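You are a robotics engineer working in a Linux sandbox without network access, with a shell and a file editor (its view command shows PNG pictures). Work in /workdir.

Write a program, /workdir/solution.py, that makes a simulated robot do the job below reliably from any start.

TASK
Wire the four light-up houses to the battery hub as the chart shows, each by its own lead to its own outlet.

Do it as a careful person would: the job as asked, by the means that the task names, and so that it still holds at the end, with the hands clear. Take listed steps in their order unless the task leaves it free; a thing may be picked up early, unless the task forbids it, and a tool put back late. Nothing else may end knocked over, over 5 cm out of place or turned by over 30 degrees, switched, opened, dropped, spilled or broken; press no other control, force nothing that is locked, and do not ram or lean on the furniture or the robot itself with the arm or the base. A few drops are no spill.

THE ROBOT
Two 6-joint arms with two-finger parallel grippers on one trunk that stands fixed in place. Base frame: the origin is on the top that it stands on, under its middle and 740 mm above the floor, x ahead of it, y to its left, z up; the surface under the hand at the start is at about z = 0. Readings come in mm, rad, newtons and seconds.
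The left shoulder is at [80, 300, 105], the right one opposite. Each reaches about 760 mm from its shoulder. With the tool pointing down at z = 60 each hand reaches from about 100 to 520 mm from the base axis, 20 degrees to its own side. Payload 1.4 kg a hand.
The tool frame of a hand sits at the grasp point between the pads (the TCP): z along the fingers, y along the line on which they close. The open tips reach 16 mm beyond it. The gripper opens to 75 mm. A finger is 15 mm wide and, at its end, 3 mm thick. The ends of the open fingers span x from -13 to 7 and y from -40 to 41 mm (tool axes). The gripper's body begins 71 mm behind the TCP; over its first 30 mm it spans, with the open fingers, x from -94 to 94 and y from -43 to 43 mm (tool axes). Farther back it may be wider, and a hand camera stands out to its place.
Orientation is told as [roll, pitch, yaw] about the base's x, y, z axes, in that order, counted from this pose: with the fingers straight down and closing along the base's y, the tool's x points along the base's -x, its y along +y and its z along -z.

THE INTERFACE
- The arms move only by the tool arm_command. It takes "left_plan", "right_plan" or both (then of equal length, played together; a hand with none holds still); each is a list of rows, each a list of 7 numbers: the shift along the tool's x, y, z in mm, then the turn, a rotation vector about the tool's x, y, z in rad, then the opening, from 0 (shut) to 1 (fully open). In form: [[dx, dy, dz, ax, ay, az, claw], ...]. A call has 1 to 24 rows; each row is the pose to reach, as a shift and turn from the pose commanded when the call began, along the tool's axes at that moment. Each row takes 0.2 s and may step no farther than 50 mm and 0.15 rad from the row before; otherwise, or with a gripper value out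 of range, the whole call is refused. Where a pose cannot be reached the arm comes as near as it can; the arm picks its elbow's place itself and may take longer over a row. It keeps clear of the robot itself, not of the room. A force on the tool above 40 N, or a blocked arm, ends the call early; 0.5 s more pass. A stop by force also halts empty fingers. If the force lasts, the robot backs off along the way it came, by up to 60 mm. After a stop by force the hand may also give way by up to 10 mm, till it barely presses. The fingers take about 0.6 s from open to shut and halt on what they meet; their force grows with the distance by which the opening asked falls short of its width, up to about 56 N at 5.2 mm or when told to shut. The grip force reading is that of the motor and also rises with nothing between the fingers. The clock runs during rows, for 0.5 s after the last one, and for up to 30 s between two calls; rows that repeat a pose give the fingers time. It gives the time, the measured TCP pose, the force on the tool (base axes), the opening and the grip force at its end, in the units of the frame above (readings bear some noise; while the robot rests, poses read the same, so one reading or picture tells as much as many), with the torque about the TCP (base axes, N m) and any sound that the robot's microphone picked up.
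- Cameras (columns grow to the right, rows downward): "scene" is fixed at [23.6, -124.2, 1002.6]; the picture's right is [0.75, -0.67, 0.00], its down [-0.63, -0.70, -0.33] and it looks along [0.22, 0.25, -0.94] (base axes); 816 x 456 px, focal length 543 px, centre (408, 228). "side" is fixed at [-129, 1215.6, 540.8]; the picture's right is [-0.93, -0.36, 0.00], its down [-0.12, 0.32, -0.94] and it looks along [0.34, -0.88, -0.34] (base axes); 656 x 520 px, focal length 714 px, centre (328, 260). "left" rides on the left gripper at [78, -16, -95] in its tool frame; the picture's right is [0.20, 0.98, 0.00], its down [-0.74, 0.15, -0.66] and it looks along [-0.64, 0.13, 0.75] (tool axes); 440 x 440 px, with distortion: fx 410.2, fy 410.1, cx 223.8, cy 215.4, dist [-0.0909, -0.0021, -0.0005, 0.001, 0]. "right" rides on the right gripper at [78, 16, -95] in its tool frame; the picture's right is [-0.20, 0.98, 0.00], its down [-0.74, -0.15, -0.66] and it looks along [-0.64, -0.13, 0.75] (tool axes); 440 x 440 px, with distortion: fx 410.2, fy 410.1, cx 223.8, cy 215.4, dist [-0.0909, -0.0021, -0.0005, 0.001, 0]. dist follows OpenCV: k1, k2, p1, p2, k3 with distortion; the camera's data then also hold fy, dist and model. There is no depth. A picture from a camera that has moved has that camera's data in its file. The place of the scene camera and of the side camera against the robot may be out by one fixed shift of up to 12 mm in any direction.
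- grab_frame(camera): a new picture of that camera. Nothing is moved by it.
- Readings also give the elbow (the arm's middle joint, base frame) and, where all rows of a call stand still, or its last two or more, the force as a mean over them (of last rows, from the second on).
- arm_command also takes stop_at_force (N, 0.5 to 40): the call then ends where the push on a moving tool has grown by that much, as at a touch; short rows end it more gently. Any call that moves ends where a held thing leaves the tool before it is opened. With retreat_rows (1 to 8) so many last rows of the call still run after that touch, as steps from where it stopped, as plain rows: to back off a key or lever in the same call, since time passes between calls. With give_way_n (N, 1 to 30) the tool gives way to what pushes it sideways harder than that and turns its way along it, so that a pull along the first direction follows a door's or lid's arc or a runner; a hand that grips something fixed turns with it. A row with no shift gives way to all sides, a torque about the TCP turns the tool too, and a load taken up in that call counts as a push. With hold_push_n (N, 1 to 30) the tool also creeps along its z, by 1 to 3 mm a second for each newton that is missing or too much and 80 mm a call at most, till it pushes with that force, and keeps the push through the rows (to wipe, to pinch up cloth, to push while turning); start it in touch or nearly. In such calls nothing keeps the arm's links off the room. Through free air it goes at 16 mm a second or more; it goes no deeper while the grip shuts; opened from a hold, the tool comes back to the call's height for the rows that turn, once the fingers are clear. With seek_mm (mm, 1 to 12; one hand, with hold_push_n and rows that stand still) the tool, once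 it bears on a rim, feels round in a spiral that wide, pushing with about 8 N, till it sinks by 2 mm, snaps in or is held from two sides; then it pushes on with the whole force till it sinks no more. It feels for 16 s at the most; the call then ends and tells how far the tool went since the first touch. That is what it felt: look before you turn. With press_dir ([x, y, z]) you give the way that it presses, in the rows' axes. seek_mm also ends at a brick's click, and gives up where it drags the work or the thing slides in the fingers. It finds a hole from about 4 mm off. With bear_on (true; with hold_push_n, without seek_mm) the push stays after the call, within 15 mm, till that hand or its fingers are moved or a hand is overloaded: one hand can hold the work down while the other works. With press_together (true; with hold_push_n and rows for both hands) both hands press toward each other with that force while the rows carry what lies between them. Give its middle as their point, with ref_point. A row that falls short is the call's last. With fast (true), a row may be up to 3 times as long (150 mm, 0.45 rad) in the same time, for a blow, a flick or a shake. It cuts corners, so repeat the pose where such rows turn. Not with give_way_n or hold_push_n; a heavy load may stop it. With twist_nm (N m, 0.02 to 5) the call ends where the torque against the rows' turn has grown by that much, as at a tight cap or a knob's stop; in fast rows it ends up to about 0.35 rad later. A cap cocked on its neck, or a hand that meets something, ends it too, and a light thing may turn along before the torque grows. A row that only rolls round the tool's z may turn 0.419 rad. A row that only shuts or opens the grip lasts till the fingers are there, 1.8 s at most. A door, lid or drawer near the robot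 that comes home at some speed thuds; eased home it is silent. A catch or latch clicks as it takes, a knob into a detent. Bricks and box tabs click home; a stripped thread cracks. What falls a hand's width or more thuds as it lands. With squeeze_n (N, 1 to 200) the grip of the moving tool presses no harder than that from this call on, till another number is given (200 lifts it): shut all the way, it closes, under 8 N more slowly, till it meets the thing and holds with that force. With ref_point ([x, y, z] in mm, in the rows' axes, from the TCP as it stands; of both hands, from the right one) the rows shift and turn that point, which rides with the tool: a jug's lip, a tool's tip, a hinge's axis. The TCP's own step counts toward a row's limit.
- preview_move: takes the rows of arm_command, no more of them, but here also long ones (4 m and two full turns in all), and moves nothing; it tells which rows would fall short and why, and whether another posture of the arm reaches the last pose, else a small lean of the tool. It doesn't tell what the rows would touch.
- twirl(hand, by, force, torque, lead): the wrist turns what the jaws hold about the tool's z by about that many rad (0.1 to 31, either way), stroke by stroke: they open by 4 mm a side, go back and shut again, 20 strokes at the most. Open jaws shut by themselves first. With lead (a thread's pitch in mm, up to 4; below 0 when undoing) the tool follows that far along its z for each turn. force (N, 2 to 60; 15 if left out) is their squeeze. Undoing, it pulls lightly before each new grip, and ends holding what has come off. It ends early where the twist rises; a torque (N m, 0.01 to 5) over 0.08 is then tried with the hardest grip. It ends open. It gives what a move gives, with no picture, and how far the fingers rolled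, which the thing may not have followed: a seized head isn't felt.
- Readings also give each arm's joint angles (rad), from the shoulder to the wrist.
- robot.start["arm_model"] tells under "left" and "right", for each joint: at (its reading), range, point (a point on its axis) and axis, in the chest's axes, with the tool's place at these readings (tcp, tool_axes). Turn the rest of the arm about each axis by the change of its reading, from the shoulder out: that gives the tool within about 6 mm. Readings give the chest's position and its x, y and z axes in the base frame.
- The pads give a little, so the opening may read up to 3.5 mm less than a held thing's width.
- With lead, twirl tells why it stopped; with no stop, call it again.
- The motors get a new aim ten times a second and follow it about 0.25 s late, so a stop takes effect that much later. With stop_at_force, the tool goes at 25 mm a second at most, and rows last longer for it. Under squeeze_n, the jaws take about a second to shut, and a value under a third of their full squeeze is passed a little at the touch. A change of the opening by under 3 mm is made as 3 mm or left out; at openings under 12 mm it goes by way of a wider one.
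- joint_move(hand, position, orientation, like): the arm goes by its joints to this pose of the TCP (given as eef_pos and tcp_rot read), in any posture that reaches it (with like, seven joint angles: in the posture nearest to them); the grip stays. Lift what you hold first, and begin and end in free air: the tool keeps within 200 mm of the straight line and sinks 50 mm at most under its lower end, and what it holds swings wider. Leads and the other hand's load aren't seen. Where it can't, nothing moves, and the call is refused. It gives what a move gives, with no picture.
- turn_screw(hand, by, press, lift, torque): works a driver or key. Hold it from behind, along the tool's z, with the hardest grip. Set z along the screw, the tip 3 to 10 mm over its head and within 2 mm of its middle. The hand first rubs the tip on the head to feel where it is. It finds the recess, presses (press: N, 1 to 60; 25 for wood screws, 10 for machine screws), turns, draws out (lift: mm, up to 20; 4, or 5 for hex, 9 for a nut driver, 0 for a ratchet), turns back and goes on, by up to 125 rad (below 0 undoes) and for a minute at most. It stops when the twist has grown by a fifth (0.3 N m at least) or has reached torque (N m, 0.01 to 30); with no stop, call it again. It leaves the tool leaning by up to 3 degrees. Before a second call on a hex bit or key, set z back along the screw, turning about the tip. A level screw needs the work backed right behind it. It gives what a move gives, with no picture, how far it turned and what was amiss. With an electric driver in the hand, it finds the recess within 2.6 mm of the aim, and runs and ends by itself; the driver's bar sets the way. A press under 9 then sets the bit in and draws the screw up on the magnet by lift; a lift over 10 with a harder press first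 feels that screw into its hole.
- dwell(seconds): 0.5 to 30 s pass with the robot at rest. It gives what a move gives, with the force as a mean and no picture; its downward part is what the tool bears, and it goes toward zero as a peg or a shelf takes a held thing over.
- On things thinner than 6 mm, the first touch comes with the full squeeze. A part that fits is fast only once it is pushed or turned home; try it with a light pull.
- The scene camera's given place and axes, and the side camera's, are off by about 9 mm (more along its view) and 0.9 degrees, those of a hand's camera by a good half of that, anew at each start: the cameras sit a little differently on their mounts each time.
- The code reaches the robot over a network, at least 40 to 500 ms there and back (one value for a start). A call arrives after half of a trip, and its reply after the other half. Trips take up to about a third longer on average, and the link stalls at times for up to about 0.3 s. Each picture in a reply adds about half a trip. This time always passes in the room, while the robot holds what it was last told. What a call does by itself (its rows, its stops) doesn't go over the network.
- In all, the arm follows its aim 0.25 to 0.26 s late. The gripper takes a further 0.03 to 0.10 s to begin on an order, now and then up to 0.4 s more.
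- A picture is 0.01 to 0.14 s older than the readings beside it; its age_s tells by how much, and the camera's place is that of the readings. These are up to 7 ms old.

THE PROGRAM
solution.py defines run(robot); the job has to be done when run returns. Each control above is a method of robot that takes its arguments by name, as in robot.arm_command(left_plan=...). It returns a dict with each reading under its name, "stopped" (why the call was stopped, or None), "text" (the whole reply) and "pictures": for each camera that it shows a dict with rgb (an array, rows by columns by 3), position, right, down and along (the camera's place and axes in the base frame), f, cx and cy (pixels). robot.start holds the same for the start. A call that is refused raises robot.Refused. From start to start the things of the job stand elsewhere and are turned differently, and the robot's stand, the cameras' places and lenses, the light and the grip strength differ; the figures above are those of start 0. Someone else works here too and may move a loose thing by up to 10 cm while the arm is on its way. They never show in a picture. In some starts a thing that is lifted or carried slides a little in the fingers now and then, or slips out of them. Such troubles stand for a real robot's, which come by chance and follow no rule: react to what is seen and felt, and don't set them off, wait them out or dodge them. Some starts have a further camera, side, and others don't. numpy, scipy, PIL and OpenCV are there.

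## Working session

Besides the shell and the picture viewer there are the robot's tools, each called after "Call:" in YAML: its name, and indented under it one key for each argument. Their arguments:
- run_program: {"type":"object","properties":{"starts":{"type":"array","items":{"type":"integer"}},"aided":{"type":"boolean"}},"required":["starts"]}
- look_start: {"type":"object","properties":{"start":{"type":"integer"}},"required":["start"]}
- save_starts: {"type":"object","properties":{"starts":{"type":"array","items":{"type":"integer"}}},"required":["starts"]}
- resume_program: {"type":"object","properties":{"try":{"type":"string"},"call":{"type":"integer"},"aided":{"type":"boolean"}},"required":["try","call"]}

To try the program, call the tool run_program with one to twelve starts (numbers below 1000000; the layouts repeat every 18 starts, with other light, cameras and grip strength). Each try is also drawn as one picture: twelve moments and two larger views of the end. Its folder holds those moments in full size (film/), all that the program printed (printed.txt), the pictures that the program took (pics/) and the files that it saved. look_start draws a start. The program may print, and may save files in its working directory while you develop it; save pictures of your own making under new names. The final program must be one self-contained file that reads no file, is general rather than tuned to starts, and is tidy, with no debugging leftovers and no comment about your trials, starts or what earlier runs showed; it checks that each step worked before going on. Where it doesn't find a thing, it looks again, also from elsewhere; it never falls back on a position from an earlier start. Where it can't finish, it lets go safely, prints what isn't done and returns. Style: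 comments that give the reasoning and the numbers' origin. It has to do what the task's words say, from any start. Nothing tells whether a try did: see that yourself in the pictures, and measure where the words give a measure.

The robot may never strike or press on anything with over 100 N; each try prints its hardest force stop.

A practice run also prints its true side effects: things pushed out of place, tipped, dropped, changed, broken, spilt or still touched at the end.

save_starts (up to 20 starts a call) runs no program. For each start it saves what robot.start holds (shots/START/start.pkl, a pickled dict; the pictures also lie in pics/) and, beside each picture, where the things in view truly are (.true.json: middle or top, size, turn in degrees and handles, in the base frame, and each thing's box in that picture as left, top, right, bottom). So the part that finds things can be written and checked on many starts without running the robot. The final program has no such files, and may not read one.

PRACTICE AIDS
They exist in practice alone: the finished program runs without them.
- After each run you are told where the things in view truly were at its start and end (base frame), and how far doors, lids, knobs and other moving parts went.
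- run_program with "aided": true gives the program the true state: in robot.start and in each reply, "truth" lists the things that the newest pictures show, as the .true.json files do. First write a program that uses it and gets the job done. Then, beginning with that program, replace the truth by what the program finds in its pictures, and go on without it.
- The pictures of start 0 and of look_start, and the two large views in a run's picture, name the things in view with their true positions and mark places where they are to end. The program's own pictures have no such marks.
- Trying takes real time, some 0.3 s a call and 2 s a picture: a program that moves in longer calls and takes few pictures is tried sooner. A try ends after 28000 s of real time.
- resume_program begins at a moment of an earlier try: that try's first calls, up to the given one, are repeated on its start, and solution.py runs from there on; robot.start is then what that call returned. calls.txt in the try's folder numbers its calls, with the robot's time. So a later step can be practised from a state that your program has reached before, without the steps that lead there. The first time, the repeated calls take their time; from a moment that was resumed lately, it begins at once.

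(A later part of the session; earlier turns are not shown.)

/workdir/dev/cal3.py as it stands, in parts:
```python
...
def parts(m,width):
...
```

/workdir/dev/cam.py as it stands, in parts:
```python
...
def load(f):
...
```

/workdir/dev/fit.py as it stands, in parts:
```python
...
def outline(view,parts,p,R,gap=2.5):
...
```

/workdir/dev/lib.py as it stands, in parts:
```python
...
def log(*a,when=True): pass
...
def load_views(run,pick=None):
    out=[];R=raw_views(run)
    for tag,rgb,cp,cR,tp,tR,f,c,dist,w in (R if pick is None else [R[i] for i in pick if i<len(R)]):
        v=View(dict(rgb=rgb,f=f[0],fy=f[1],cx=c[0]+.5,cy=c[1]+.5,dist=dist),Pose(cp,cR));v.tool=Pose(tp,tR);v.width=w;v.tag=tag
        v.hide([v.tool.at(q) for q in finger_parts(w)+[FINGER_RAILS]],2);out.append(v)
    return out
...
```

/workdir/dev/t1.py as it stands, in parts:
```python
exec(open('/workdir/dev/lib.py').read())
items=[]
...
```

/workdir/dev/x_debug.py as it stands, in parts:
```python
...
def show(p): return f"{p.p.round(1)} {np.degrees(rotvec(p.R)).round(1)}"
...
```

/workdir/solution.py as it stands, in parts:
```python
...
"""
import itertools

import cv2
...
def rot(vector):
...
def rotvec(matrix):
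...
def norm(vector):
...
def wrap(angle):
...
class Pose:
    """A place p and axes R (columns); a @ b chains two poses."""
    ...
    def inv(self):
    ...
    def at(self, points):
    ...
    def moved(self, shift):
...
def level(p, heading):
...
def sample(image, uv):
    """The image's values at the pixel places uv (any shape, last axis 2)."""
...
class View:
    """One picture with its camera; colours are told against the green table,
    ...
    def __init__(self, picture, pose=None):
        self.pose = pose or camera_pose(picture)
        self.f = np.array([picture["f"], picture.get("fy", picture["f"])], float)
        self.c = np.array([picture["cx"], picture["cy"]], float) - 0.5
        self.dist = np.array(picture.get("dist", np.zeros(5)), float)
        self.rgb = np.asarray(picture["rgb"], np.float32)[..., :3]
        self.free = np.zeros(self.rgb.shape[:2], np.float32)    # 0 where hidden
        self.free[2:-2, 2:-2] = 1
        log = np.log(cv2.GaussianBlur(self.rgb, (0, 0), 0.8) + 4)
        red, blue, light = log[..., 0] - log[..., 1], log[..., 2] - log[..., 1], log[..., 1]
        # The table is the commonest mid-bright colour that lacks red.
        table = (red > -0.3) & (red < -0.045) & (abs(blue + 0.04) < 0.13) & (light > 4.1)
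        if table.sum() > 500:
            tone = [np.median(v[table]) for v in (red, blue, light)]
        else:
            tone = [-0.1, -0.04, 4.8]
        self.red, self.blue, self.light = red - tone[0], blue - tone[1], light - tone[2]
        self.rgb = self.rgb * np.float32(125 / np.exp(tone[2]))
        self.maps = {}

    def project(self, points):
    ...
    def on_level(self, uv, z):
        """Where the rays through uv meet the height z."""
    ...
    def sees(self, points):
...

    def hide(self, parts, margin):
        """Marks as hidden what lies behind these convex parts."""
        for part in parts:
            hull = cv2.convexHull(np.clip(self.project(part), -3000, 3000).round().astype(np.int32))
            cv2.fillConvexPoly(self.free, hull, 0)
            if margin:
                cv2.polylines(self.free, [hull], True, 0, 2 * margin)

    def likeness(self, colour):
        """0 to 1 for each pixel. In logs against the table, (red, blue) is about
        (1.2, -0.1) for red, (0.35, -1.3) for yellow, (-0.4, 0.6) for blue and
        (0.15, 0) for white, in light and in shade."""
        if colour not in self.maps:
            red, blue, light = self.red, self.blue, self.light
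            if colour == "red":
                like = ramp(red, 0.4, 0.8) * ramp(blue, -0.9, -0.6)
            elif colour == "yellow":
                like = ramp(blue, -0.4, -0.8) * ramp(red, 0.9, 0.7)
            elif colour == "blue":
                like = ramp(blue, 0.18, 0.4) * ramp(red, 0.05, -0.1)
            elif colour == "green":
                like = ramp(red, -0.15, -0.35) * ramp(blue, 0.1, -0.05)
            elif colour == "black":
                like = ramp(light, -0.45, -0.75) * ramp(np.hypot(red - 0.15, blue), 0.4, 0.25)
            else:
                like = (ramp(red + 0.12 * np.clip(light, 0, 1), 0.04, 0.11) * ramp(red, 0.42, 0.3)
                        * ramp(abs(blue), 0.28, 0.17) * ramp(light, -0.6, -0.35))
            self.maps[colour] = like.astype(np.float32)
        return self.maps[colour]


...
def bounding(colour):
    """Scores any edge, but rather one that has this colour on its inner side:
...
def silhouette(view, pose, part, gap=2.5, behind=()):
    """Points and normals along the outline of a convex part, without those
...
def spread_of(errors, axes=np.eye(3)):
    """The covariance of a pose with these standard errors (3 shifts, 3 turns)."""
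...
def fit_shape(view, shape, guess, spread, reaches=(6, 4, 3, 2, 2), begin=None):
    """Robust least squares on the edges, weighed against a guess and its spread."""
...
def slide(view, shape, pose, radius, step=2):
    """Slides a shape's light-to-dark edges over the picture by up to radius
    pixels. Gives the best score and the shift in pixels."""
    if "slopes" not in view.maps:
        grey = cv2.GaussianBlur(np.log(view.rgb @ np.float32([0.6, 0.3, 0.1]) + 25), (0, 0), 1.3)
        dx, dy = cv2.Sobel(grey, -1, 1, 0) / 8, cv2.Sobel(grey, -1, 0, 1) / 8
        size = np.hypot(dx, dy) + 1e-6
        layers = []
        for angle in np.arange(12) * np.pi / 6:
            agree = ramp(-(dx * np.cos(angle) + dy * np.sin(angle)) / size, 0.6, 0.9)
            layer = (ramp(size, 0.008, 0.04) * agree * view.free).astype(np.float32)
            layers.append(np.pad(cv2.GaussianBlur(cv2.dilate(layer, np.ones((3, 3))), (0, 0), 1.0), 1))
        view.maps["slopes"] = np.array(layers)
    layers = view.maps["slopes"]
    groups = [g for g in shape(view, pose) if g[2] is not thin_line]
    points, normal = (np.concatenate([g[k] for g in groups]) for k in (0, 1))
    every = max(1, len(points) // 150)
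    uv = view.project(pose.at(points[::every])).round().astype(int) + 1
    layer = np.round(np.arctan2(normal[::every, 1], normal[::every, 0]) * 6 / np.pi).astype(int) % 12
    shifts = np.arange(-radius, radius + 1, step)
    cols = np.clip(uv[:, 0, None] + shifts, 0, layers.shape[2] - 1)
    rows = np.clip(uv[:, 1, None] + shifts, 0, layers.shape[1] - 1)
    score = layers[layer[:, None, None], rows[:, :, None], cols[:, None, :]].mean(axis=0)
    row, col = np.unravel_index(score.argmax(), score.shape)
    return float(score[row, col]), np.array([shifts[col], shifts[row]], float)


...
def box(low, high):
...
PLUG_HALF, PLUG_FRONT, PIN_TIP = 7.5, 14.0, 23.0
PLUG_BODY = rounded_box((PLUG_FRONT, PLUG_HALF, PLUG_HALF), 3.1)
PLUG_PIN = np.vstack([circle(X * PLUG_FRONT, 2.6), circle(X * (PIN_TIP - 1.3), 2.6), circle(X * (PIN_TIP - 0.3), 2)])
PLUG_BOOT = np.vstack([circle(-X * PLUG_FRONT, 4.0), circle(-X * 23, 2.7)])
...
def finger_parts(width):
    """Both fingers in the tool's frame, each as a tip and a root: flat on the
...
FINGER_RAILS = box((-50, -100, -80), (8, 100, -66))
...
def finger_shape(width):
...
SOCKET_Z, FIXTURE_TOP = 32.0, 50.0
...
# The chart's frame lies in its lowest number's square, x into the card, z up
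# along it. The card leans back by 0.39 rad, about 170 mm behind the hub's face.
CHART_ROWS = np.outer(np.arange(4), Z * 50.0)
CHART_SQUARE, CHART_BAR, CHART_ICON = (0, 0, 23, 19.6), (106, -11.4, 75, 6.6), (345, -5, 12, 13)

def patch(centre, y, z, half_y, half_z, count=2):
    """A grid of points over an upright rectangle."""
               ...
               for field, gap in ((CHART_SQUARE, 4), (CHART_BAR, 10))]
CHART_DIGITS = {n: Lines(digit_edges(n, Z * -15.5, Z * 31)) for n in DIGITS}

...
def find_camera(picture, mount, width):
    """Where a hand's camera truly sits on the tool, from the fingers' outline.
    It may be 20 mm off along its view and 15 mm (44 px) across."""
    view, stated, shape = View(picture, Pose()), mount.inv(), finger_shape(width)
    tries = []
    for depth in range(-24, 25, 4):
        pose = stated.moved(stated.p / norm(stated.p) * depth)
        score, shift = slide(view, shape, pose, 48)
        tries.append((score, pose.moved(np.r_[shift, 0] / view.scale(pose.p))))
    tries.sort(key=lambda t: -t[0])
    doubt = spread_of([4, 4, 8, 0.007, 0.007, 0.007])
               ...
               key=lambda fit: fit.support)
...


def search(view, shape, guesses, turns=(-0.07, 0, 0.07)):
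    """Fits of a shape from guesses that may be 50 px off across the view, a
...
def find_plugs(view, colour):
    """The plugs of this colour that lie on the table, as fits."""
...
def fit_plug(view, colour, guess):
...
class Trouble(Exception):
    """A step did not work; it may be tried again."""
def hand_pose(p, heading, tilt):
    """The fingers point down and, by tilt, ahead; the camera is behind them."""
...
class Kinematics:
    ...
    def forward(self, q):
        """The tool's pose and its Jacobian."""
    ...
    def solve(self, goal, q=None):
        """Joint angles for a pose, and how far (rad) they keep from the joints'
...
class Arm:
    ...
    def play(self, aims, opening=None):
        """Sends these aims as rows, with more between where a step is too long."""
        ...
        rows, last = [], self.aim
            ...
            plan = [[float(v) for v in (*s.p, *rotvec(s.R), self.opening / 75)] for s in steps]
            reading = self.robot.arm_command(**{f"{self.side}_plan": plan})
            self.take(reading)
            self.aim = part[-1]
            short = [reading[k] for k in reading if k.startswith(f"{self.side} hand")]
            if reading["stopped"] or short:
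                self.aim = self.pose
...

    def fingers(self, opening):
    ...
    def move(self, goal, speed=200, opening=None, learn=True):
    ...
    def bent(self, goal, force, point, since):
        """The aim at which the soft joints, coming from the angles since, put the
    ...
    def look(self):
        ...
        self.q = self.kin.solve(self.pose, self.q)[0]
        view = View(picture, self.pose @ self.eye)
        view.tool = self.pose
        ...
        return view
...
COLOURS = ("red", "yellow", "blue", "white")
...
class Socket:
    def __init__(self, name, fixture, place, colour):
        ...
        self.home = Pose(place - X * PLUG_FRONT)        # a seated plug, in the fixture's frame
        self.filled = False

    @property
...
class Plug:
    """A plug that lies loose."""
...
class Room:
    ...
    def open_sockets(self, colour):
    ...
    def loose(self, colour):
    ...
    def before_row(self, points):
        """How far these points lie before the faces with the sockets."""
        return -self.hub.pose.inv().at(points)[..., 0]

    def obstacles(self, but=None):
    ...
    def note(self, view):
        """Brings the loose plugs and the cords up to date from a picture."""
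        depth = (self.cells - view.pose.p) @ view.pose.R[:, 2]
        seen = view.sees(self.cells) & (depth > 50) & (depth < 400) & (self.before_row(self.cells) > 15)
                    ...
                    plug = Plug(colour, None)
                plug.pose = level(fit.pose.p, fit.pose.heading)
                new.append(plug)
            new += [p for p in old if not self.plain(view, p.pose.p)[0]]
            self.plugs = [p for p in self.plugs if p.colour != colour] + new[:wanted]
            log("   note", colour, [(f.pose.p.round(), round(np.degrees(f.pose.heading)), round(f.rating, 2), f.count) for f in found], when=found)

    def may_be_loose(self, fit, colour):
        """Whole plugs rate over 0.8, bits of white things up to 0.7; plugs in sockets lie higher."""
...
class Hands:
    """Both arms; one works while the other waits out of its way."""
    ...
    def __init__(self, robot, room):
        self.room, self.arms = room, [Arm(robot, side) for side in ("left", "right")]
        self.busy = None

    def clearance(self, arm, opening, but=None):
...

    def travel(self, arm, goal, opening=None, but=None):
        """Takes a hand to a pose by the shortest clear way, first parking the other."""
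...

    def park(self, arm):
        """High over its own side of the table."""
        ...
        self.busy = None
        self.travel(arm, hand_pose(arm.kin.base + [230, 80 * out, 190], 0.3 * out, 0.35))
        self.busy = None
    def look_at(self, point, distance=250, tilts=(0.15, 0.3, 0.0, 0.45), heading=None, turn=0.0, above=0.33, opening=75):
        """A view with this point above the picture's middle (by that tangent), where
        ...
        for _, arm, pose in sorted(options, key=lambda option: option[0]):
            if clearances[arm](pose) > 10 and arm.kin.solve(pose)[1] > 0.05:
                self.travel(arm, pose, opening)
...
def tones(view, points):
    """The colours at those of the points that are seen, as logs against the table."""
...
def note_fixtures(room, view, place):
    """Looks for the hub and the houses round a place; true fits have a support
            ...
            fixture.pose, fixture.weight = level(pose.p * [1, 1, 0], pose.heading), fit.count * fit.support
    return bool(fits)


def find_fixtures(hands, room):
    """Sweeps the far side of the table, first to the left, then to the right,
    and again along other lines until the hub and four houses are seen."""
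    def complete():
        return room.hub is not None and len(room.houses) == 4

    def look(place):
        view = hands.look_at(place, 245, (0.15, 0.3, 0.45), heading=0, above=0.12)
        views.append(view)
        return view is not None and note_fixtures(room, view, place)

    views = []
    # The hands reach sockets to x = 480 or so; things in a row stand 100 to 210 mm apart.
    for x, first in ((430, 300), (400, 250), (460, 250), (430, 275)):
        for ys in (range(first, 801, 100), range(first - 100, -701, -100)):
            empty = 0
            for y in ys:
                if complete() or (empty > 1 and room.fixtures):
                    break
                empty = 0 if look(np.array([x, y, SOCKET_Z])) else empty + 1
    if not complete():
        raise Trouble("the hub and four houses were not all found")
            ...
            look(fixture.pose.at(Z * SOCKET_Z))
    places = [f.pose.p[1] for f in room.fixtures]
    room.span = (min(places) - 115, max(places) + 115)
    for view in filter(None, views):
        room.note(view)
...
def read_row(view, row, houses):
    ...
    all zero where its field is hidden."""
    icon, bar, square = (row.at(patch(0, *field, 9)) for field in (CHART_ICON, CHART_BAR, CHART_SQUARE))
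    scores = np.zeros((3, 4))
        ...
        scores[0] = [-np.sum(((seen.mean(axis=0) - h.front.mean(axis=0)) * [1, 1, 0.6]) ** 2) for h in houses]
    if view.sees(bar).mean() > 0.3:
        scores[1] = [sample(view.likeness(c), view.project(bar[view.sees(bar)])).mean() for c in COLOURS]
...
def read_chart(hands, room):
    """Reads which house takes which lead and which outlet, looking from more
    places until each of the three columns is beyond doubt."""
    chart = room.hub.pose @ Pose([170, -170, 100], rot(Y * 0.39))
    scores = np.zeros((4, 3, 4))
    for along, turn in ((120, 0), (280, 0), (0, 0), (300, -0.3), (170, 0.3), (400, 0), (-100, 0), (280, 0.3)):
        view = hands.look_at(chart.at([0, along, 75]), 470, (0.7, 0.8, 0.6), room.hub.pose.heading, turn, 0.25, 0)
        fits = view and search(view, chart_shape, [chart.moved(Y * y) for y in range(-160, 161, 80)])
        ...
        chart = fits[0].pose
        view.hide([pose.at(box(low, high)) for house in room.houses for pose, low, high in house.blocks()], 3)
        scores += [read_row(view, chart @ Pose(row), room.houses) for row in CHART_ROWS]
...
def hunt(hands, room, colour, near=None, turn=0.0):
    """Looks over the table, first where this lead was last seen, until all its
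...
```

View /workdir/dev/t.png

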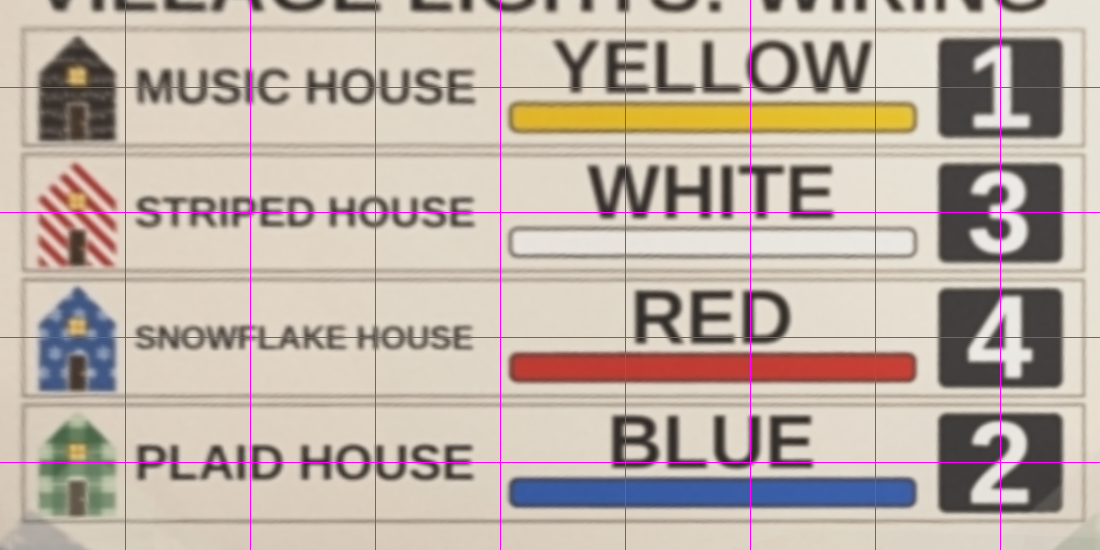

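```bash
cd /workdir && cat > dev/ed.py <<'E'
def ed(name,*pairs):
    import glob
    p=glob.glob(f'/workdir/parts/{name}*.py')[0];s=open(p).read()
    for a,b in zip(pairs[::2],pairs[1::2]):
        if isinstance(a,tuple):
            assert s.count(a[0])==1,(name,s.count(a[0]),a[0]);i=s.index(a[0]);j=s.index(a[1],i+1) if a[1] else len(s);s=s[:i]+b+s[j:]
        else:
            assert s.count(a)==1,(name,s.count(a),a);s=s.replace(a,b)
    open(p,'w').write(s)
E
python3 - <<'E'
import sys;sys.path.insert(0,'/workdir/dev')
from ed import ed
ed('a','import itertools\n','import copy\nimport itertools\n')
ed('b',('    def hide(self','    def likeness'),'''    def hiding(self, parts, margin):
        """This view without what lies behind these convex parts."""
        view = copy.copy(self)
        view.free, view.slopes = self.free.copy(), None
        for part in parts:
            hull = cv2.convexHull(np.clip(self.project(part), -3000, 3000).round().astype(np.int32))
            cv2.fillConvexPoly(view.free, hull, 0)
            cv2.polylines(view.free, [hull], True, 0, 2 * margin)
        return view

''','        self.maps = {}\n','        self.maps, self.slopes = {}, None\n',
'if "slopes" not in view.maps:','if view.slopes is None:','view.maps["slopes"] = np.array','view.slopes = np.array','layers = view.maps["slopes"]','layers = view.slopes',
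'''        table = (red > -0.3) & (red < -0.045) & (abs(blue + 0.04) < 0.13) & (light > 4.1)
        if table.sum() > 500:''','''        table = (red > -0.3) & (red < -0.045) & (abs(blue + 0.04) < 0.13) & (light > 4.1)
        table &= cv2.resize(self.on_level(np.moveaxis(np.mgrid[:table.shape[1]:20, :table.shape[0]:20], 0, -1), 0)[..., 0].T,
                            table.shape[::-1]) < 500
        if table.sum() > 500:''')
ed('c','leans back by 0.39 rad, about 170 mm behind','leans back by 0.5 rad, about 210 mm behind',
'CHART_SQUARE, CHART_BAR, CHART_ICON = (0, 0, 23, 19.6), (106, -11.4, 75, 6.6), (345, -5, 12, 13)',
'''# The fields of a row: their middle's y and z, and their half sizes.
CHART_SQUARE, CHART_BAR = (0, 0, 24.8, 19.8), (107.1, -11.8, 73.9, 6.3)
CHART_NAME, CHART_ICON = (280, 0, 65, 19), (369, -7, 13, 12.5)''','Z * -15.5, Z * 31','Z * -16.3, Z * 33')
ed('d','view, stated, shape = View(picture, Pose()), mount.inv(), finger_shape(width)','view, stated, shape = View(picture), mount.inv(), finger_shape(width)\n    view.pose = Pose()')
ed('e',('        view = View(picture, self.pose @ self.eye)',None),'''        whole = View(picture, self.pose @ self.eye)
        view = whole.hiding([self.pose.at(part) for part in finger_parts(self.width) + [FINGER_RAILS]], 2)
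        view.tool, view.whole = self.pose, whole
        return view
''','''            reading = self.robot.arm_command(**{f"{self.side}_plan": plan})
''','''            try:
                reading = self.robot.arm_command(**{f"{self.side}_plan": plan})
            except self.robot.Refused as refusal:
                raise Trouble(f"a move was refused: {refusal}") from None
''')
ed('f','''        return -self.hub.pose.inv().at(points)[..., 0]
''','''        faces = np.array(sorted((f.pose.p for f in self.fixtures), key=lambda p: p[1]))
        return np.interp(points[..., 1], faces[:, 1], faces[:, 0]) - points[..., 0]
''','''        """Brings the loose plugs and the cords up to date from a picture."""
''','''        """Brings the loose plugs and the cords up to date from a picture, and
        gives the plugs that it shows."""
        shown = []
''','plug.pose = level(fit.pose.p, fit.pose.heading)','plug.pose = fit.pose',
'''            new += [p for p in old''','''            shown += new
            new += [p for p in old''',
'''when=found)
''','''when=found)
        return shown
''',
'''        self.filled = False
''','''        self.filled = False     # a plug sticks in it
        self.depth = 0.0        # how far its pin is in
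        self.checked = False    # seen so since the hands last moved a lead
''',
('    def travel(self','    def park('),'''    def way(self, arm, goal, opening, but=None):
        """The stops on the shortest clear way to a pose, or None."""
        clearance = self.clearance(arm, max(opening, arm.width), but)
        needed = min(8, clearance(arm.pose), clearance(goal)) - 2
        lowest = self.TRAVEL_Z if norm((goal.p - arm.pose.p)[:2]) > 60 else 0

        def by_ways(pose):
            shifts = {(dx, 0, max(0, z - pose.p[2])) for dx in (0, -70, 70) for z in (lowest, 135, 185)}
            return [pose.moved(shift) for shift in sorted(shifts) if arm.kin.solve(pose.moved(shift))[1] > 0.02] or [pose]

        def clear(stops):
            q = arm.q
            for a, b in zip([arm.pose] + stops, stops):
                try:
                    route = arm.kin.route(a, q, b, 200)
                except Trouble:
                    return False
                q = route[-1]
                if any(clearance(arm.kin.forward(step)[0]) < needed for step in route):
                    return False
            return True

        middle = [[], [hand_pose(arm.kin.base + [270, 0, 150], 0, 0.3)]]
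        ways = [[a] * (norm(a.p - arm.pose.p) > 5) + m + [b] * (norm(b.p - goal.p) > 5) + [goal]
                for a, m, b in itertools.product(by_ways(arm.pose), middle, by_ways(goal))]
        ways.sort(key=lambda stops: sum(norm(a.p - b.p) + 10 for a, b in zip([arm.pose] + stops, stops)))
        return next((stops for stops in ways[:60] if clear(stops)), None)

    def travel(self, arm, goal, opening=None, but=None):
        """Takes a hand to a pose, first parking the other."""
        if self.busy not in (None, arm):
            self.park(self.busy)
        opening = arm.opening if opening is None else opening
        stops = self.way(arm, goal, opening, but)
        if stops is None:
            raise Trouble(f"no clear way for the {arm.side} hand")
        self.busy = arm
        for stop in stops:
            arm.move(stop, opening=opening)
        log("  travel", arm.side, len(stops), "legs to", goal.p.round(), "miss", (arm.pose.p - goal.p).round(1))

''','''        self.busy = None
        self.travel(arm, hand_pose(arm.kin.base''','''        self.travel(arm, hand_pose(arm.kin.base''',
'arm.kin.solve(pose)[1] > 0.05:','arm.kin.solve(pose)[1] > 0.05 and self.way(arm, pose, opening):')
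ed('g',('def find_fixtures','    if not complete():'),'''def find_fixtures(hands, room):
    """Sweeps the far side of the table, first to the left, then to the right,
    and again along other lines until the hub and four houses are seen."""
    def complete():
        return room.hub is not None and len(room.houses) == 4

    def look(place):
        view = hands.look_at(place, 245, (0.15, 0.3, 0.45), heading=0, above=0.12)
        if view:
            note_fixtures(room, view, place)
            views.append(view)

    views = []
    # The hands can plug in up to x = 480 or so; a look takes in 100 mm to either side.
    for x, first in ((430, 300), (400, 250), (460, 250), (430, 275)):
        for ys in (range(first, 801, 100), range(first - 100, -701, -100)):
            for y in ys:
                if not complete() and min([abs(f.pose.p[1] - y) for f in room.fixtures] or [0]) < 260:
                    look(np.array([x, y, SOCKET_Z]))
''','''    places = [f.pose.p[1] for f in room.fixtures]
    room.span = (min(places) - 115, max(places) + 115)
    for view in filter(None, views):''','''    places = np.array([f.pose.p for f in room.fixtures])
    room.span = (places[:, 1].min() - 115, places[:, 1].max() + 115)
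    # The wrist misreads headings by up to 0.12 rad; the line of the row tells them better.
    heading = -np.arctan(np.polyfit(places[:, 1], places[:, 0], 1)[0])
    for fixture in room.fixtures:
        if abs(fixture.pose.heading - heading) < 0.15:
            fixture.pose = level(fixture.pose.p, heading)
    for view in views:''','    return bool(fits)\n','',
('    icon, bar, square = ','    if view.sees(bar)'),'''    icon, name, bar, square = (row.at(patch(0, *field, 9)) for field in (CHART_ICON, CHART_NAME, CHART_BAR, CHART_SQUARE))
    scores = np.zeros((3, 4))
    if view.sees(icon).mean() > 0.6 and view.sees(name).mean() > 0.3:
        # Against the table, the paper round the name is a little redder and lighter.
        tone = tones(view, icon).mean(axis=0) - np.median(tones(view, name), axis=0) + [0.15, -0.05, 0.5]
        scores[0] = [-np.sum(((tone - house.front.mean(axis=0)) * [2, 2, 1]) ** 2) for house in houses]
''','Pose([170, -170, 100], rot(Y * 0.39))','Pose([210, -170, 90], rot(Y * 0.5))',
'((120, 0), (280, 0), (0, 0), (300, -0.3), (170, 0.3), (400, 0), (-100, 0), (280, 0.3))','((180, 0), (180, 0), (60, 0), (220, -0.3), (150, 0.3), (300, 0), (-50, 0), (220, 0.3))',
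'chart.at([0, along, 75]), 470, (0.7, 0.8, 0.6), room.hub.pose.heading, turn, 0.25, 0)','chart.at([0, along, 75]), 500, (0.7, 0.8, 0.6), room.hub.pose.heading, turn, 0.22, 0)',
'        view.hide([pose.at(box','        view = view.hiding([pose.at(box')
E
sed -i 's/    v.hide(\[\(.*\)\],2)/    w0=v;v=v.hiding([\1],2);v.whole=w0/' dev/lib.py; grep -n hiding dev/lib.py
cat > parts/h_job.py <<'E'

# ---------------------------------------------------------------- the wiring

class Grip:
    """A way to take a plug by its flanks. The fingers tilt toward its pin (or,
    turned, toward its cord) and may lean aside to keep off a plinth."""
    PLUG_IN_TILT = 0.5      # less, and the fingers' beaks meet the house; more, and the camera nears the table

    def __init__(self, tilt, turned=False, lean=0.0, opening=34):
        # The fingertips end by the body's middle, their lowest corner 3.6 mm over the table: above the cords.
        hand = hand_pose([2 * np.cos(tilt) - 16 * np.sin(tilt) - 1.6, 0,
                          16 * np.cos(tilt) + 7 * np.sin(tilt) - 3.9 + 8 * abs(lean)], 0, tilt)
        self.facing = Pose(R=rot(Z * np.pi * turned))
        self.tool = self.facing @ Pose(R=rot(X * lean)) @ hand
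        self.held = (self.facing @ hand).inv()      # the pads roll the plug square to them
        self.opening = opening
        self.plugs_in = tilt == self.PLUG_IN_TILT and not turned
        self.cost = 3 * abs(lean) + (34 - opening) / 16 + (self.PLUG_IN_TILT - tilt) + 0.3 * turned
        log("", when=setattr(self, "name", f"tilt {tilt} turned {turned} lean {lean} open {opening}"))

    def on(self, plug, up=0, back=0):
        return (plug @ self.tool).moved(Z * up - back * (plug @ self.facing).R[:, 0])

    def over(self, plug):
        """From here the camera has the plug just above the fingertips."""
        return self.on(plug, 42, 15)


GRIPS = [Grip(tilt, turned, lean, opening) for tilt in (0.5, 0.3, 0.1) for turned in (False, True)
         for lean, opening in ((0, 34), (0, 26), (-0.15, 26), (0.15, 26), (-0.3, 26), (0.3, 26))]
PLAIN_GRIP = GRIPS[0]

# The pin is 9 mm long. Its detent is met at 3 mm and gives way at 5.6 at the latest.
PIN_LENGTH, PIN_ENTERED, PIN_HOME = PIN_TIP - PLUG_FRONT, 1.8, 7.3


class Job:
    def __init__(self, robot):
        self.room = Room()
        self.hands = Hands(robot, self.room)
        self.colour = None          # the lead being wired
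        self.held = None            # a held plug's pose in the tool's frame
        self.held_colour = None
        self.last_seen = {}         # where a plug that may have moved was last
        self.setbacks = 0           # since the last plug went in
        self.chance = np.random.default_rng(0)

    # ---- looking

    def survey(self):
        for arm in self.hands.arms:
            arm.move(Pose(arm.pose.p + [-30, 0, 35], rot(-Y * 0.25) @ arm.pose.R))
            for retry in range(4):
                if arm.eye is None:
                    arm.move(hand_pose(arm.kin.base + [250, -60 * retry * np.sign(arm.kin.base[1]), 140], 0, 0.15))
                    arm.find_camera()
            if arm.eye is None:
                raise Trouble(f"the {arm.side} camera does not show the fingers")
        self.hands.park(self.hands.arms[1])
        self.hands.busy = self.hands.arms[0]
        find_fixtures(self.hands, self.room)
        read_chart(self.hands, self.room)
        for colour in COLOURS:
            hunt(self.hands, self.room, colour)

    def sight(self, view, fixture, guess):
        """The pose of a fixture as this view has it."""
        fit = fit_shape(view, fixture.shape, guess, spread_of([3, 3, 3, 0.02, 0.02, 0.02]), (8, 6, 4, 3, 2, 2))
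        if fit.support < 0.8:
            fits = search(view, fixture.shape, [guess.moved(Y * y) for y in (-10, 10)])
            fit = max([fit] + [f for f in fits if norm(f.pose.p - guess.p) < 35], key=lambda f: f.support * min(f.count, 60))
        taken = [(fit.pose @ s.home).at(part) for s in self.room.sockets if s.fixture is fixture and s.filled
                 for part in (PLUG_BODY, PLUG_BOOT)]
        fit = fit_shape(view.hiding(taken, 3), fixture.shape, fit.pose, spread_of([3, 3, 3, 0.03, 0.03, 0.03]), (3, 2, 2))
        log("    sight", show(fit.pose), round(fit.support, 2), fit.count)
        if fit.support < 0.62 or fit.count < 30:
            raise Trouble("a socket could not be made out")
        return fit.pose

    def check_hold(self, arm, view, fresh=False):
        """Is the plug still held, and how? The pads fix its y, its roll and its yaw."""
        if not 11.5 < arm.width < 15.5:
            raise Trouble(f"the {self.held_colour} plug is not held well: the fingers are {arm.width:.1f} mm apart")
        shape, guess = held_shape(self.held_colour, view.tool), view.tool @ self.held
        known = fit_shape(view.whole, shape, guess, spread_of([0.1] * 3 + [0.002] * 3), (2,))
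        best = known
        if fresh or known.support < 0.75:
            free = spread_of([3, 0.15, 3, 0.03, 0.08, 0.015], guess.R)
            best = fit_shape(view.whole, shape, guess, free, (6, 4, 3, 2, 2))
            if best.support < 0.7:
                begins = [guess @ Pose([x, 0, z], rot(Y * pitch))
                          for x, z, pitch in itertools.product((-5, 0, 5), (-3, 0, 3), (-0.25, 0, 0.25))]
                best = max([best] + [fit_shape(view.whole, shape, b, free, (6, 4, 3, 2, 2)) for b in begins],
                           key=lambda fit: fit.support)
        # A white plug before a white plinth shows few edges: only a clearly better fit means that it slid.
        if fresh or best.support > known.support + 0.15:
            self.held = view.tool.inv() @ best.pose
        log("    hold", show(PLAIN_GRIP.tool @ self.held), "w", arm.width, "known", round(known.support, 2), "best", round(best.support, 2), best.count, when=best is not known)

    def inspect(self, view, socket, guess):
        """Sees from the free hand whether a plug is in the socket and how deep;
        gives its pose."""
        seat = self.sight(view, socket.fixture, guess) @ socket.home
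        along = spread_of([2, 0.5, 0.5, 0.05, 0.02, 0.02], seat.R)
        fit = max((fit_shape(view, seated_shape(socket.colour), seat @ Pose(-X * out), along, (4, 3, 2, 2))
                   for out in (0, 3.5, 7)), key=lambda f: f.support)
        inside = sample(view.likeness(socket.colour), view.project(fit.pose.at(box((-12, -4, 3), (8, 4, 7))))).mean()
        socket.filled = fit.support > 0.45 and inside > 0.4
        socket.depth = PIN_LENGTH + (seat.inv() @ fit.pose).p[0] if socket.filled else 0.0
        socket.checked = True
        log("  inspect", socket.colour, socket.name, show(seat.inv() @ fit.pose), "support", round(fit.support, 2), fit.count, "inside", round(float(inside), 2))
        return fit.pose

    # ---- choosing

    def room_for(self, arm, grip, plug, but=None, slack=0.12):
        """The clearance of this grip on a plug at this pose; very low if the arm cannot reach."""
        if min(arm.kin.solve(pose)[1] for pose in (grip.on(plug), grip.over(plug))) < slack:
            return -99
        clearance = self.hands.clearance(arm, grip.opening, but)
        return min(clearance(grip.on(plug)), clearance(grip.over(plug)))

    def sockets_for(self, arm, colour):
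        return [s for s in self.room.open_sockets(colour) if arm.kin.solve(PLAIN_GRIP.on(s.seat))[1] > 0.15]

    def in_the_way(self, socket):
        """Loose plugs that would be hard to get at under a plug in this socket."""
        return [p for p in self.room.plugs if (abs((socket.seat.inv() @ p.pose).p[:2]) < [45, 30]).all()]

    def resting_place(self, arm, held, colour, start, but=None):
        """A free spot and a heading at which this hand can lay a plug down, and a
        hand that reaches its socket can take it up with the plain grip."""
        room = self.room
        cords = sum(room.cords[c] * (0.2 if c == colour else 1) for c in COLOURS).reshape(len(set(room.cells[:, 0])), -1)
        cords = cv2.GaussianBlur(cords, (0, 0), 3.5).ravel()
        good = (room.cells[:, :2] % 20 == 0).all(axis=1) & (abs(room.before_row(room.cells) - 165) < 80)
        good &= (room.cells[:, 1] > room.span[0] + 80) & (room.cells[:, 1] < room.span[1] - 80)
        for other in room.plugs:
            good &= (other is but) | (np.linalg.norm(room.cells - other.pose.p, axis=1) > 62)
        for socket in room.sockets:
            if socket.filled and socket.colour == colour:
                good &= np.linalg.norm(room.cells - socket.seat.p, axis=1) < 330      # the cord is 470 mm long
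        seats = np.array([s.seat.p for s in room.open_sockets(colour)])
        options = [(12 * cord + norm(cell - start.p) / 120 + np.linalg.norm(seats - cell, axis=1).min() / 300
                    + 0.4 * abs(wrap(heading - start.heading)) + 0.3 * self.setbacks * self.chance.random(),
                    level(cell * [1, 1, 0] + Z * PLUG_HALF, heading))
                   for cell, cord in zip(room.cells[good], cords[good]) for heading in np.arange(-4, 5) * 0.3]
        takers = [a for a in self.hands.arms if self.sockets_for(a, colour)]
        clearance = self.hands.clearance(arm, 34, but)
        for _, place in sorted(options, key=lambda option: option[0]):
            # The cord may turn the plug a little once it is let go.
            if (arm.kin.solve(place @ held.inv())[1] > 0.15 and arm.kin.solve((place @ held.inv()).moved(Z * 60))[1] > 0.05
                    and clearance(place @ held.inv()) > 10
                    and any(all(self.room_for(a, PLAIN_GRIP, place @ Pose(R=rot(Z * turn)), but, 0.2) > 8
                                for turn in (-0.35, 0.35)) for a in takers)):
                return place
        return None

    def choose(self, plugs, aside=False):
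        """The best of these plugs to take next, the hand and the grip, and the
        socket; no socket if the plug has to be laid down and taken afresh."""
        options = []
        for plug, arm, grip in itertools.product(plugs, self.hands.arms, GRIPS):
            clearance = self.room_for(arm, grip, plug.pose, plug)
            if clearance < -1:
                continue
            cost = (grip.cost + 0.5 * max(0, 5 - clearance) + self.room.before_row(plug.pose.p) / 150
                    + 0.2 * (arm is not self.hands.busy) + self.setbacks * self.chance.random())
            options.append((cost + 3, plug, arm, grip, None))
            for socket in self.sockets_for(arm, plug.colour) if grip.plugs_in and not aside else []:
                options.append((cost + norm(socket.seat.p - plug.pose.p) / 400 + norm(socket.seat.p - arm.kin.base) / 200 - 2
                                + 4 * any(p is not plug for p in self.in_the_way(socket)), plug, arm, grip, socket))
        for cost, plug, arm, grip, socket in sorted(options, key=lambda option: option[0])[:25]:
            if socket or self.resting_place(arm, grip.held, plug.colour, plug.pose, plug):
                log("CHOOSE", plug.colour, plug.pose.p.round(), round(np.degrees(plug.pose.heading)), arm.side, grip.name, socket and socket.name, round(cost, 1))
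                return plug, arm, grip, socket
        raise Trouble(f"no hand can get at a {plugs[0].colour} plug")

    # ---- handling

    def close_on(self, arm, grip, colour, pose, locate, but):
        """From over a plug, goes down round it by sight and grips it."""
        clearance = self.hands.clearance(arm, grip.opening, but)
        for step, up in enumerate((16, 0, 0, 0)):
            miss = pose.R.T @ (grip.on(pose).p - arm.pose.p)
            if step > 1 and (abs(miss) < [2, 2.5, 1.3]).all():
                break
            if clearance(grip.on(pose)) < -4:
                raise Trouble(f"there is no room for the fingers by the {colour} plug")
            arm.move(grip.on(pose, up), 60, grip.opening, learn=up > 0)
            pose = locate(arm.look(), pose)
            log("   down", up, "miss", (pose.R.T @ (grip.on(pose).p - arm.pose.p)).round(1), np.degrees(rotvec(pose.R.T @ grip.on(pose).R @ arm.pose.R.T @ pose.R)).round(1))
        self.held, self.held_colour = Pose((arm.pose.inv() @ pose).p * [1, 0, 1], grip.held.R), colour
        arm.fingers(0)
        self.check_hold(arm, arm.look(), True)

    def pick(self, arm, plug, grip):
        def locate(view, pose):
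            near = [f for f in find_plugs(view, plug.colour) if norm(f.pose.p - pose.p) < 15]
            fit = near[0] if near else fit_plug(view, plug.colour, pose)
            if fit.rating < 0.4:
                raise Trouble(f"the {plug.colour} plug is no longer where it was")
            return fit.pose

        over = grip.over(plug.pose)
        self.hands.travel(arm, over, 75 if self.hands.clearance(arm, 75, plug)(over) > 5 else grip.opening, plug)
        shown = self.room.note(arm.look())
        self.forget(plug)
        if plug not in shown:
            raise Trouble(f"the {plug.colour} plug is no longer where it was")
        self.close_on(arm, grip, plug.colour, plug.pose, locate, None)
        arm.move(arm.pose.moved(Z * 50), 120)
        self.check_hold(arm, arm.look(), True)
        # The cord drags the lead's other plug along.
        for other in self.room.loose(plug.colour):
            self.forget(other)
        for socket in self.room.sockets:
            socket.checked = False

    def forget(self, plug):
        self.room.plugs = [p for p in self.room.plugs if p is not plug]
        self.last_seen[plug.colour] = plug.pose.p

    def let_go(self, arm):
        """Takes the strain off, opens just wide enough to clear a neighbour, and rises."""
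        arm.move(arm.pose, learn=False)
        self.held = None
        arm.fingers(31)
        ahead = arm.pose.R[:, 2] * [1, 1, 0]
        arm.move(arm.pose.moved(Z * 48 - 35 * ahead), 100)

    def lay_down(self, arm):
        place = self.resting_place(arm, self.held, self.held_colour, arm.pose @ self.held)
        if place is None:
            raise Trouble(f"there is no place to lay the {self.held_colour} plug")
        log("  lay at", place.p, round(np.degrees(place.heading)))
        goal = place @ self.held.inv()
        # Coming in pin first leaves the cord trailing straight behind.
        self.hands.travel(arm, goal.moved(Z * 40 - 25 * place.R[:, 0]))
        arm.move(goal.moved(Z * 0.5), 70, learn=False)
        self.let_go(arm)
        self.room.plugs.append(Plug(self.held_colour, place))
        self.room.note(arm.look())

    def plug_in(self, arm, socket):
        """Lines the pin up by sight, feels it in lightly and pushes it home."""
        def goal(gap, offset=0):
            return fixture @ socket.home @ Pose(-X * (gap + PIN_LENGTH) + offset) @ self.held.inv()

        fixture = socket.fixture.pose
        self.hands.travel(arm, goal(90, Z * 25))
        self.check_hold(arm, arm.look(), True)
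        # The socket takes the pin from 2.4 mm off; after a miss, try round about.
        for aside in ((0, 0, 0), (0, 0, 0), (0, 0, 1.8), (0, 0, -1.8), (0, 1.8, 0), (0, -1.8, 0)):
            if self.hands.clearance(arm, 14, socket)(socket.seat @ self.held.inv()) < -3:
                raise Trouble(f"the {socket.colour} plug sits askew in the fingers")
            for step, (gap, up) in enumerate([(45, 15)] * (fixture is socket.fixture.pose) + [(18, 0)] + [(5, 0)] * 6):
                arm.move(goal(gap, Z * up + aside), 150 if gap > 20 else 50)
                fixture, tip = self.pin_tip(arm, socket, fixture)
                if gap == 5 and norm((tip - aside)[1:]) < 0.5 + 0.1 * step:
                    break
            since, seat = arm.q, fixture @ socket.home @ Pose(aside)
            self.press(arm, seat, since, [(-3, 0), (-2, 0), (-1, 0), (-1, 0), (0, 0), (1, 1), (2, 1.5), (3, 2), (3, 2),
                                          (3, 2), (4, 3), (5, 4), (6.5, 5.5), (8, 7), (8, 7), (8, 7)])
            if self.pin_tip(arm, socket, fixture)[1][0] > PIN_ENTERED:
                return self.push_home(arm, socket, fixture, since)
        arm.move(goal(40), 80)
        raise Trouble(f"the {socket.colour} plug did not find {socket.name}")

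    def pin_tip(self, arm, socket, fixture):
        """The fixture's pose, and the place of the held plug's tip from the socket's mouth."""
        view = arm.look()
        self.check_hold(arm, view)
        plug = view.tool @ self.held
        fixture = self.sight(view.hiding([plug.at(part) for part in (PLUG_BODY, PLUG_PIN, PLUG_BOOT)], 3),
                             socket.fixture, fixture)
        tip = ((fixture @ socket.home).inv() @ plug).at(X * PIN_TIP) - X * PLUG_FRONT
        log("   tip", tip.round(1), np.degrees(rotvec(((fixture @ socket.home).inv() @ plug).R)).round(1))
        return fixture, tip

    def press(self, arm, seat, since, rows):
        """Each row: how deep to aim the pin, and with what force along it."""
        aims = [arm.bent(seat @ Pose(X * (depth - PIN_LENGTH)) @ self.held.inv(), seat.R[:, 0] * force,
                         seat.at(X * PLUG_FRONT), since) for depth, force in rows]
        try:
            arm.play(aims)
        except Trouble as trouble:
            log("   press:", trouble)
            # The arm takes a hard push for a block and stops pushing; the picture tells how far it got.
            pass

    def push_home(self, arm, socket, fixture, since):
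        """With the pin in the socket's mouth: short pushes, each harder, until it is home."""
        socket.filled = True
        try:
            for peak in (30, 36, 42):
                self.press(arm, fixture @ socket.home, since,
                           [(PIN_LENGTH, share * peak) for share in (0.3, 0.5, 0.75, 0.95, 1, 0.8, 0.5, 0.25, 0.1, 0.1)])
                log("   pushed", peak)
                if self.pin_tip(arm, socket, fixture)[1][0] > PIN_HOME:
                    break
        finally:
            self.let_go(arm)
        self.inspect(arm.look(), socket, fixture)
        socket.checked = False
        if socket.depth < PIN_HOME:
            raise Trouble(f"the {socket.colour} plug is not home in {socket.name}")
        self.setbacks = 0

    def push_again(self, socket):
        """Takes hold of a plug that sticks in its socket but is not home."""
        def locate(view, pose):
            return self.inspect(view, socket, pose @ socket.home.inv())

        arm = min(self.hands.arms, key=lambda a: norm(socket.seat.p - a.kin.base))
        self.hands.travel(arm, PLAIN_GRIP.over(socket.seat), PLAIN_GRIP.opening, socket)
        pose = locate(arm.look(), socket.seat)
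        if socket.filled and socket.depth < PIN_HOME:
            self.close_on(arm, PLAIN_GRIP, socket.colour, pose, locate, socket)
            fixture = self.pin_tip(arm, socket, pose @ socket.home.inv())[0]
            self.push_home(arm, socket, fixture, arm.kin.solve(arm.pose.moved(-X * 5), arm.q)[0])

    # ---- the whole job

    def free_hand(self):
        """After a setback: lays down what is still held, and gets the fingers off the table."""
        arm = self.hands.busy
        if self.held is not None and 11.5 < arm.width < 15.5 and arm.pose.p[2] > 35:
            try:
                return self.lay_down(arm)
            except Trouble:
                if arm.width > 11.5:
                    arm.move(arm.pose.moved(-X * max(0, 70 - self.room.before_row(arm.pose.p))), 80)
                    arm.move(arm.pose.moved(Z * (PLUG_HALF + 3 - (arm.pose @ self.held).p[2])), 60, learn=False)
        if self.held is not None:
            self.last_seen[self.held_colour] = arm.pose.p * [1, 1, 0]
        if self.held is not None or (arm and arm.pose.p[2] < 50):
            self.let_go(arm)

    def wire_one_end(self):
        room = self.room
        open_leads = [c for c in COLOURS if room.open_sockets(c)]
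        if self.colour not in open_leads or (self.setbacks and self.setbacks % 4 == 0):
            # Plugs near the sockets first: later they would lie under other leads.
            self.colour = min(open_leads, key=lambda c: (c == self.colour, min(
                [room.before_row(p.pose.p) for p in room.loose(c)] or [300])))
        if not room.loose(self.colour) or len(room.open_sockets(self.colour)) == 2:
            hunt(self.hands, room, self.colour, self.last_seen.pop(self.colour, None), 0.7 * np.sin(2 * self.setbacks))
        if not room.loose(self.colour):
            raise Trouble(f"the {self.colour} plug was not found")
        plug, arm, grip, socket = self.choose(room.loose(self.colour))
        blocking = [p for p in (self.in_the_way(socket) if socket and not self.setbacks else []) if p is not plug]
        if blocking:
            plug, arm, grip, socket = self.choose(blocking, aside=True)
        self.pick(arm, plug, grip)
        if socket:
            self.plug_in(arm, socket)
        else:
            self.lay_down(arm)

    def check_fixture(self, fixture):
        sockets = [s for s in self.room.sockets if s.fixture is fixture]
        view = self.hands.look_at(np.mean([s.seat.p for s in sockets], axis=0), 220, (0.15, 0.3, 0.45),
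                                  fixture.pose.heading, 0.3 * np.sin(2 * self.setbacks), 0.3)
        if view is None:
            raise Trouble("there is no place to look at a socket from")
        for socket in sockets:
            self.inspect(view, socket, fixture.pose)

    def wire(self):
        for _ in range(80):
            sockets = self.room.sockets
            try:
                self.free_hand()
                shallow = [s for s in sockets if s.filled and s.depth < PIN_HOME]
                if shallow and self.setbacks % 4 < 3:
                    self.push_again(shallow[0])
                elif not all(s.filled for s in sockets):
                    self.wire_one_end()
                elif not all(s.checked for s in sockets):
                    self.check_fixture(min((s.fixture for s in sockets if not s.checked), key=lambda f: f.pose.p[1]))
                elif shallow:
                    self.push_again(shallow[0])
                else:
                    return
            except Trouble as trouble:
                print("setback:", trouble)
                log("SETBACK", trouble)
                self.setbacks += 1
                if self.setbacks > 14:
                    return

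    def finish(self):
        for _ in range(3):
            try:
                self.free_hand()
                if self.hands.busy:
                    self.hands.park(self.hands.busy)
            except Trouble as trouble:
                print("setback:", trouble)
        undone = [f"{s.colour} lead to {s.name}" for s in self.room.sockets if s.depth < PIN_HOME]
        if undone or not self.room.sockets:
            print("not done:", ", ".join(undone) or "no lead is wired")
        else:
            print("all eight plugs are home")


def run(robot):
    job = Job(robot)
    try:
        job.survey()
        job.wire()
    except Trouble as trouble:
        print("gave up:", trouble)
    job.finish()
E
python3 - <<'E'
import sys;sys.path.insert(0,'/workdir/dev')
from ed import ed
ed('c','def held_shape(','''def seated_shape(colour):
    """A plug in its socket; a plinth or the hub lies behind most of its outline."""
    def shape(view, pose):
        boot, normal = silhouette(view, pose, PLUG_BOOT, 2, [PLUG_BODY])
        flank = boot[:, 0] > -22.5
        return [(*silhouette(view, pose, PLUG_BODY, 2, [PLUG_BOOT]), bounding(colour)),
                (boot[flank], normal[flank], bounding(colour))]
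    return shape


def held_shape(''')
ed('e','''    def take(self''','''    def find_camera(self):
        self.eye = find_camera(self.robot.grab_frame(camera=self.side)["pictures"][self.side], self.mount, self.width)

    def take(self''')
ed('h','''        log("", when=setattr(self, "name", f"tilt {tilt} turned {turned} lean {lean} open {opening}"))
''','''        log; self.name = f"tilt {tilt} turned {turned} lean {lean} open {opening}"
''')
E
sed -i 's/^        log; self.name/        self.name/; s/\(open {opening}"\)$/\1  # DEBUG/' parts/h_job.py
sed -i "s/if not re.match(r'\\\\s\*log\\\\(',l))/if not re.match(r'\\\\s*log\\\\(',l) and '# DEBUG' not in l)/" dev/build.py; cat dev/build.py
python3 - <<'E'
p='/workdir/dev/lib.py';s=open(p).read()
s=s.replace("v.width=w;v.tag=tag\n        v.hide([v.tool.at(q) for q in finger_parts(w)+[FINGER_RAILS]],2);out","v.width=w;v.tag=tag\n        w0=v;v=v.hiding([v.tool.at(q) for q in finger_parts(w)+[FINGER_RAILS]],2);v.whole=w0;out")
open(p,'w').write(s)
E
grep -n "hid" dev/lib.py; python3 dev/build.py dev/x_debug.py; python3 -m pyflakes solution.py 2>&1 | head
```

```text
61:    w0=v;v=v.hiding([tool.at(q) for q in finger_parts(v.width)+[FINGER_RAILS]],2);v.whole=w0
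75:        w0=v;v=v.hiding([v.tool.at(q) for q in finger_parts(w)+[FINGER_RAILS]],2);v.whole=w0;out.append(v)
import glob,sys,re
s=''.join(open(f).read() for f in sorted(glob.glob('/workdir/parts/*.py')))
if len(sys.argv)==1: s=''.join(l for l in s.splitlines(True) if not re.match(r'\s*log\(',l) and '# DEBUG' not in l)
for f in sys.argv[1:]: s+='\n\n'+open(f).read()
open('/workdir/solution.py','w').write(s.rstrip()+'\n')
compile(s,'solution.py','exec')
61:    w0=v;v=v.hiding([tool.at(q) for q in finger_parts(v.width)+[FINGER_RAILS]],2);v.whole=w0
75:        w0=v;v=v.hiding([v.tool.at(q) for q in finger_parts(w)+[FINGER_RAILS]],2);v.whole=w0;out.append(v)
python3.13: No module named pyflakes
```

```bash
cd /workdir && cat > dev/t1.py <<'E'
exec(open('/workdir/dev/lib.py').read())
def show(p): return f"{p.p.round(1)} {np.degrees(rotvec(p.R)).round(1)}"
def log(*a,when=True):
    if when and not str(a[0]).startswith(' row'): print(*a)
class R:
    start=pickle.load(open('shots/0/start.pkl','rb'))
job=Job(R);room=job.room
V=load_views('013_start0')
for v in V[:10]: note_fixtures(room,v,np.array([430,v.tool.p[1]+12,32]))
for f in room.fixtures: f.pose=level(f.pose.p,0)
room.span=(-229,626)
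class H:
    k=9
    def look_at(s,*a): s.k+=1;return V[s.k]
read_chart(H(),room)
for v in V[:10]: room.note(v)
room.plugs+=[Plug('blue',level([210,269,7.5],-1.15)),Plug('blue',level([242,303,7.5],-1.2)),Plug('yellow',level([265,111,7.5],1.3))]
for p in room.plugs:
    t=time.time()
    try: r=job.choose([p]);pl=job.resting_place(r[1],r[2].held,p.colour,p.pose,p);print('   ',show(pl),round(time.time()-t,1))
    except Trouble as e: print(e)
E
python3 dev/t1.py 2>&1 | cut -c1-220
```

```text
 chart (array([ 642., -102.,  102.]), 0.99, 301)
   (3, 0, 1, 2) (2, 0, 3, 1) (1, 3, 2, 0) [1.3  1.2  0.73]
blue lead: outlet 2 to the house at y = -114
red lead: outlet 4 to the house at y = 303
white lead: outlet 3 to the house at y = 408
yellow lead: outlet 1 to the house at y = 511
   note white [(array([369., 232.,   7.]), -60, np.float32(0.97), 85)]
   note red [(array([406.,  73.,   8.]), 93, np.float32(0.67), 43)]
   note white [(array([361., 229.,   7.]), -60, np.float32(0.91), 93)]
   note red [(array([396.,  71.,   7.]), 93, np.float32(0.98), 89), (array([353.,  79.,   8.]), 96, np.float32(0.88), 93)]
   note red [(array([344.,  78.,   7.]), 96, np.float32(0.97), 79), (array([386.,  69.,   7.]), 91, np.float32(0.97), 77)]
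CHOOSE red [344.  78.   7.] 96 right tilt 0.5 turned False lean 0 open 34 outlet 4 1.3
    [300.   60.    7.5] [ 0.   0.  68.8] 0.3
CHOOSE red [386.  69.   7.] 91 right tilt 0.5 turned False lean -0.15 open 26 outlet 4 1.9
    [300.   20.    7.5] [ 0.   0.  68.8] 0.3
CHOOSE white [361. 229.   7.] -60 left tilt 0.5 turned False lean 0 open 34 its house 0.9
    [320.  220.    7.5] [  0.    0.  -51.6] 0.3
CHOOSE blue [210. 269.   8.] -66 left tilt 0.5 turned False lean 0 open 34 outlet 2 2.2
    [260.  240.    7.5] [  0.    0.  -68.8] 0.4
CHOOSE blue [242. 303.   8.] -69 left tilt 0.5 turned False lean 0 open 34 outlet 2 2.0
    [280.  280.    7.5] [  0.    0.  -68.8] 0.4
CHOOSE yellow [265. 111.   8.] 74 right tilt 0.5 turned False lean 0 open 34 None 4.2
    [280.  140.    7.5] [ 0.   0.  34.4] 0.7
```

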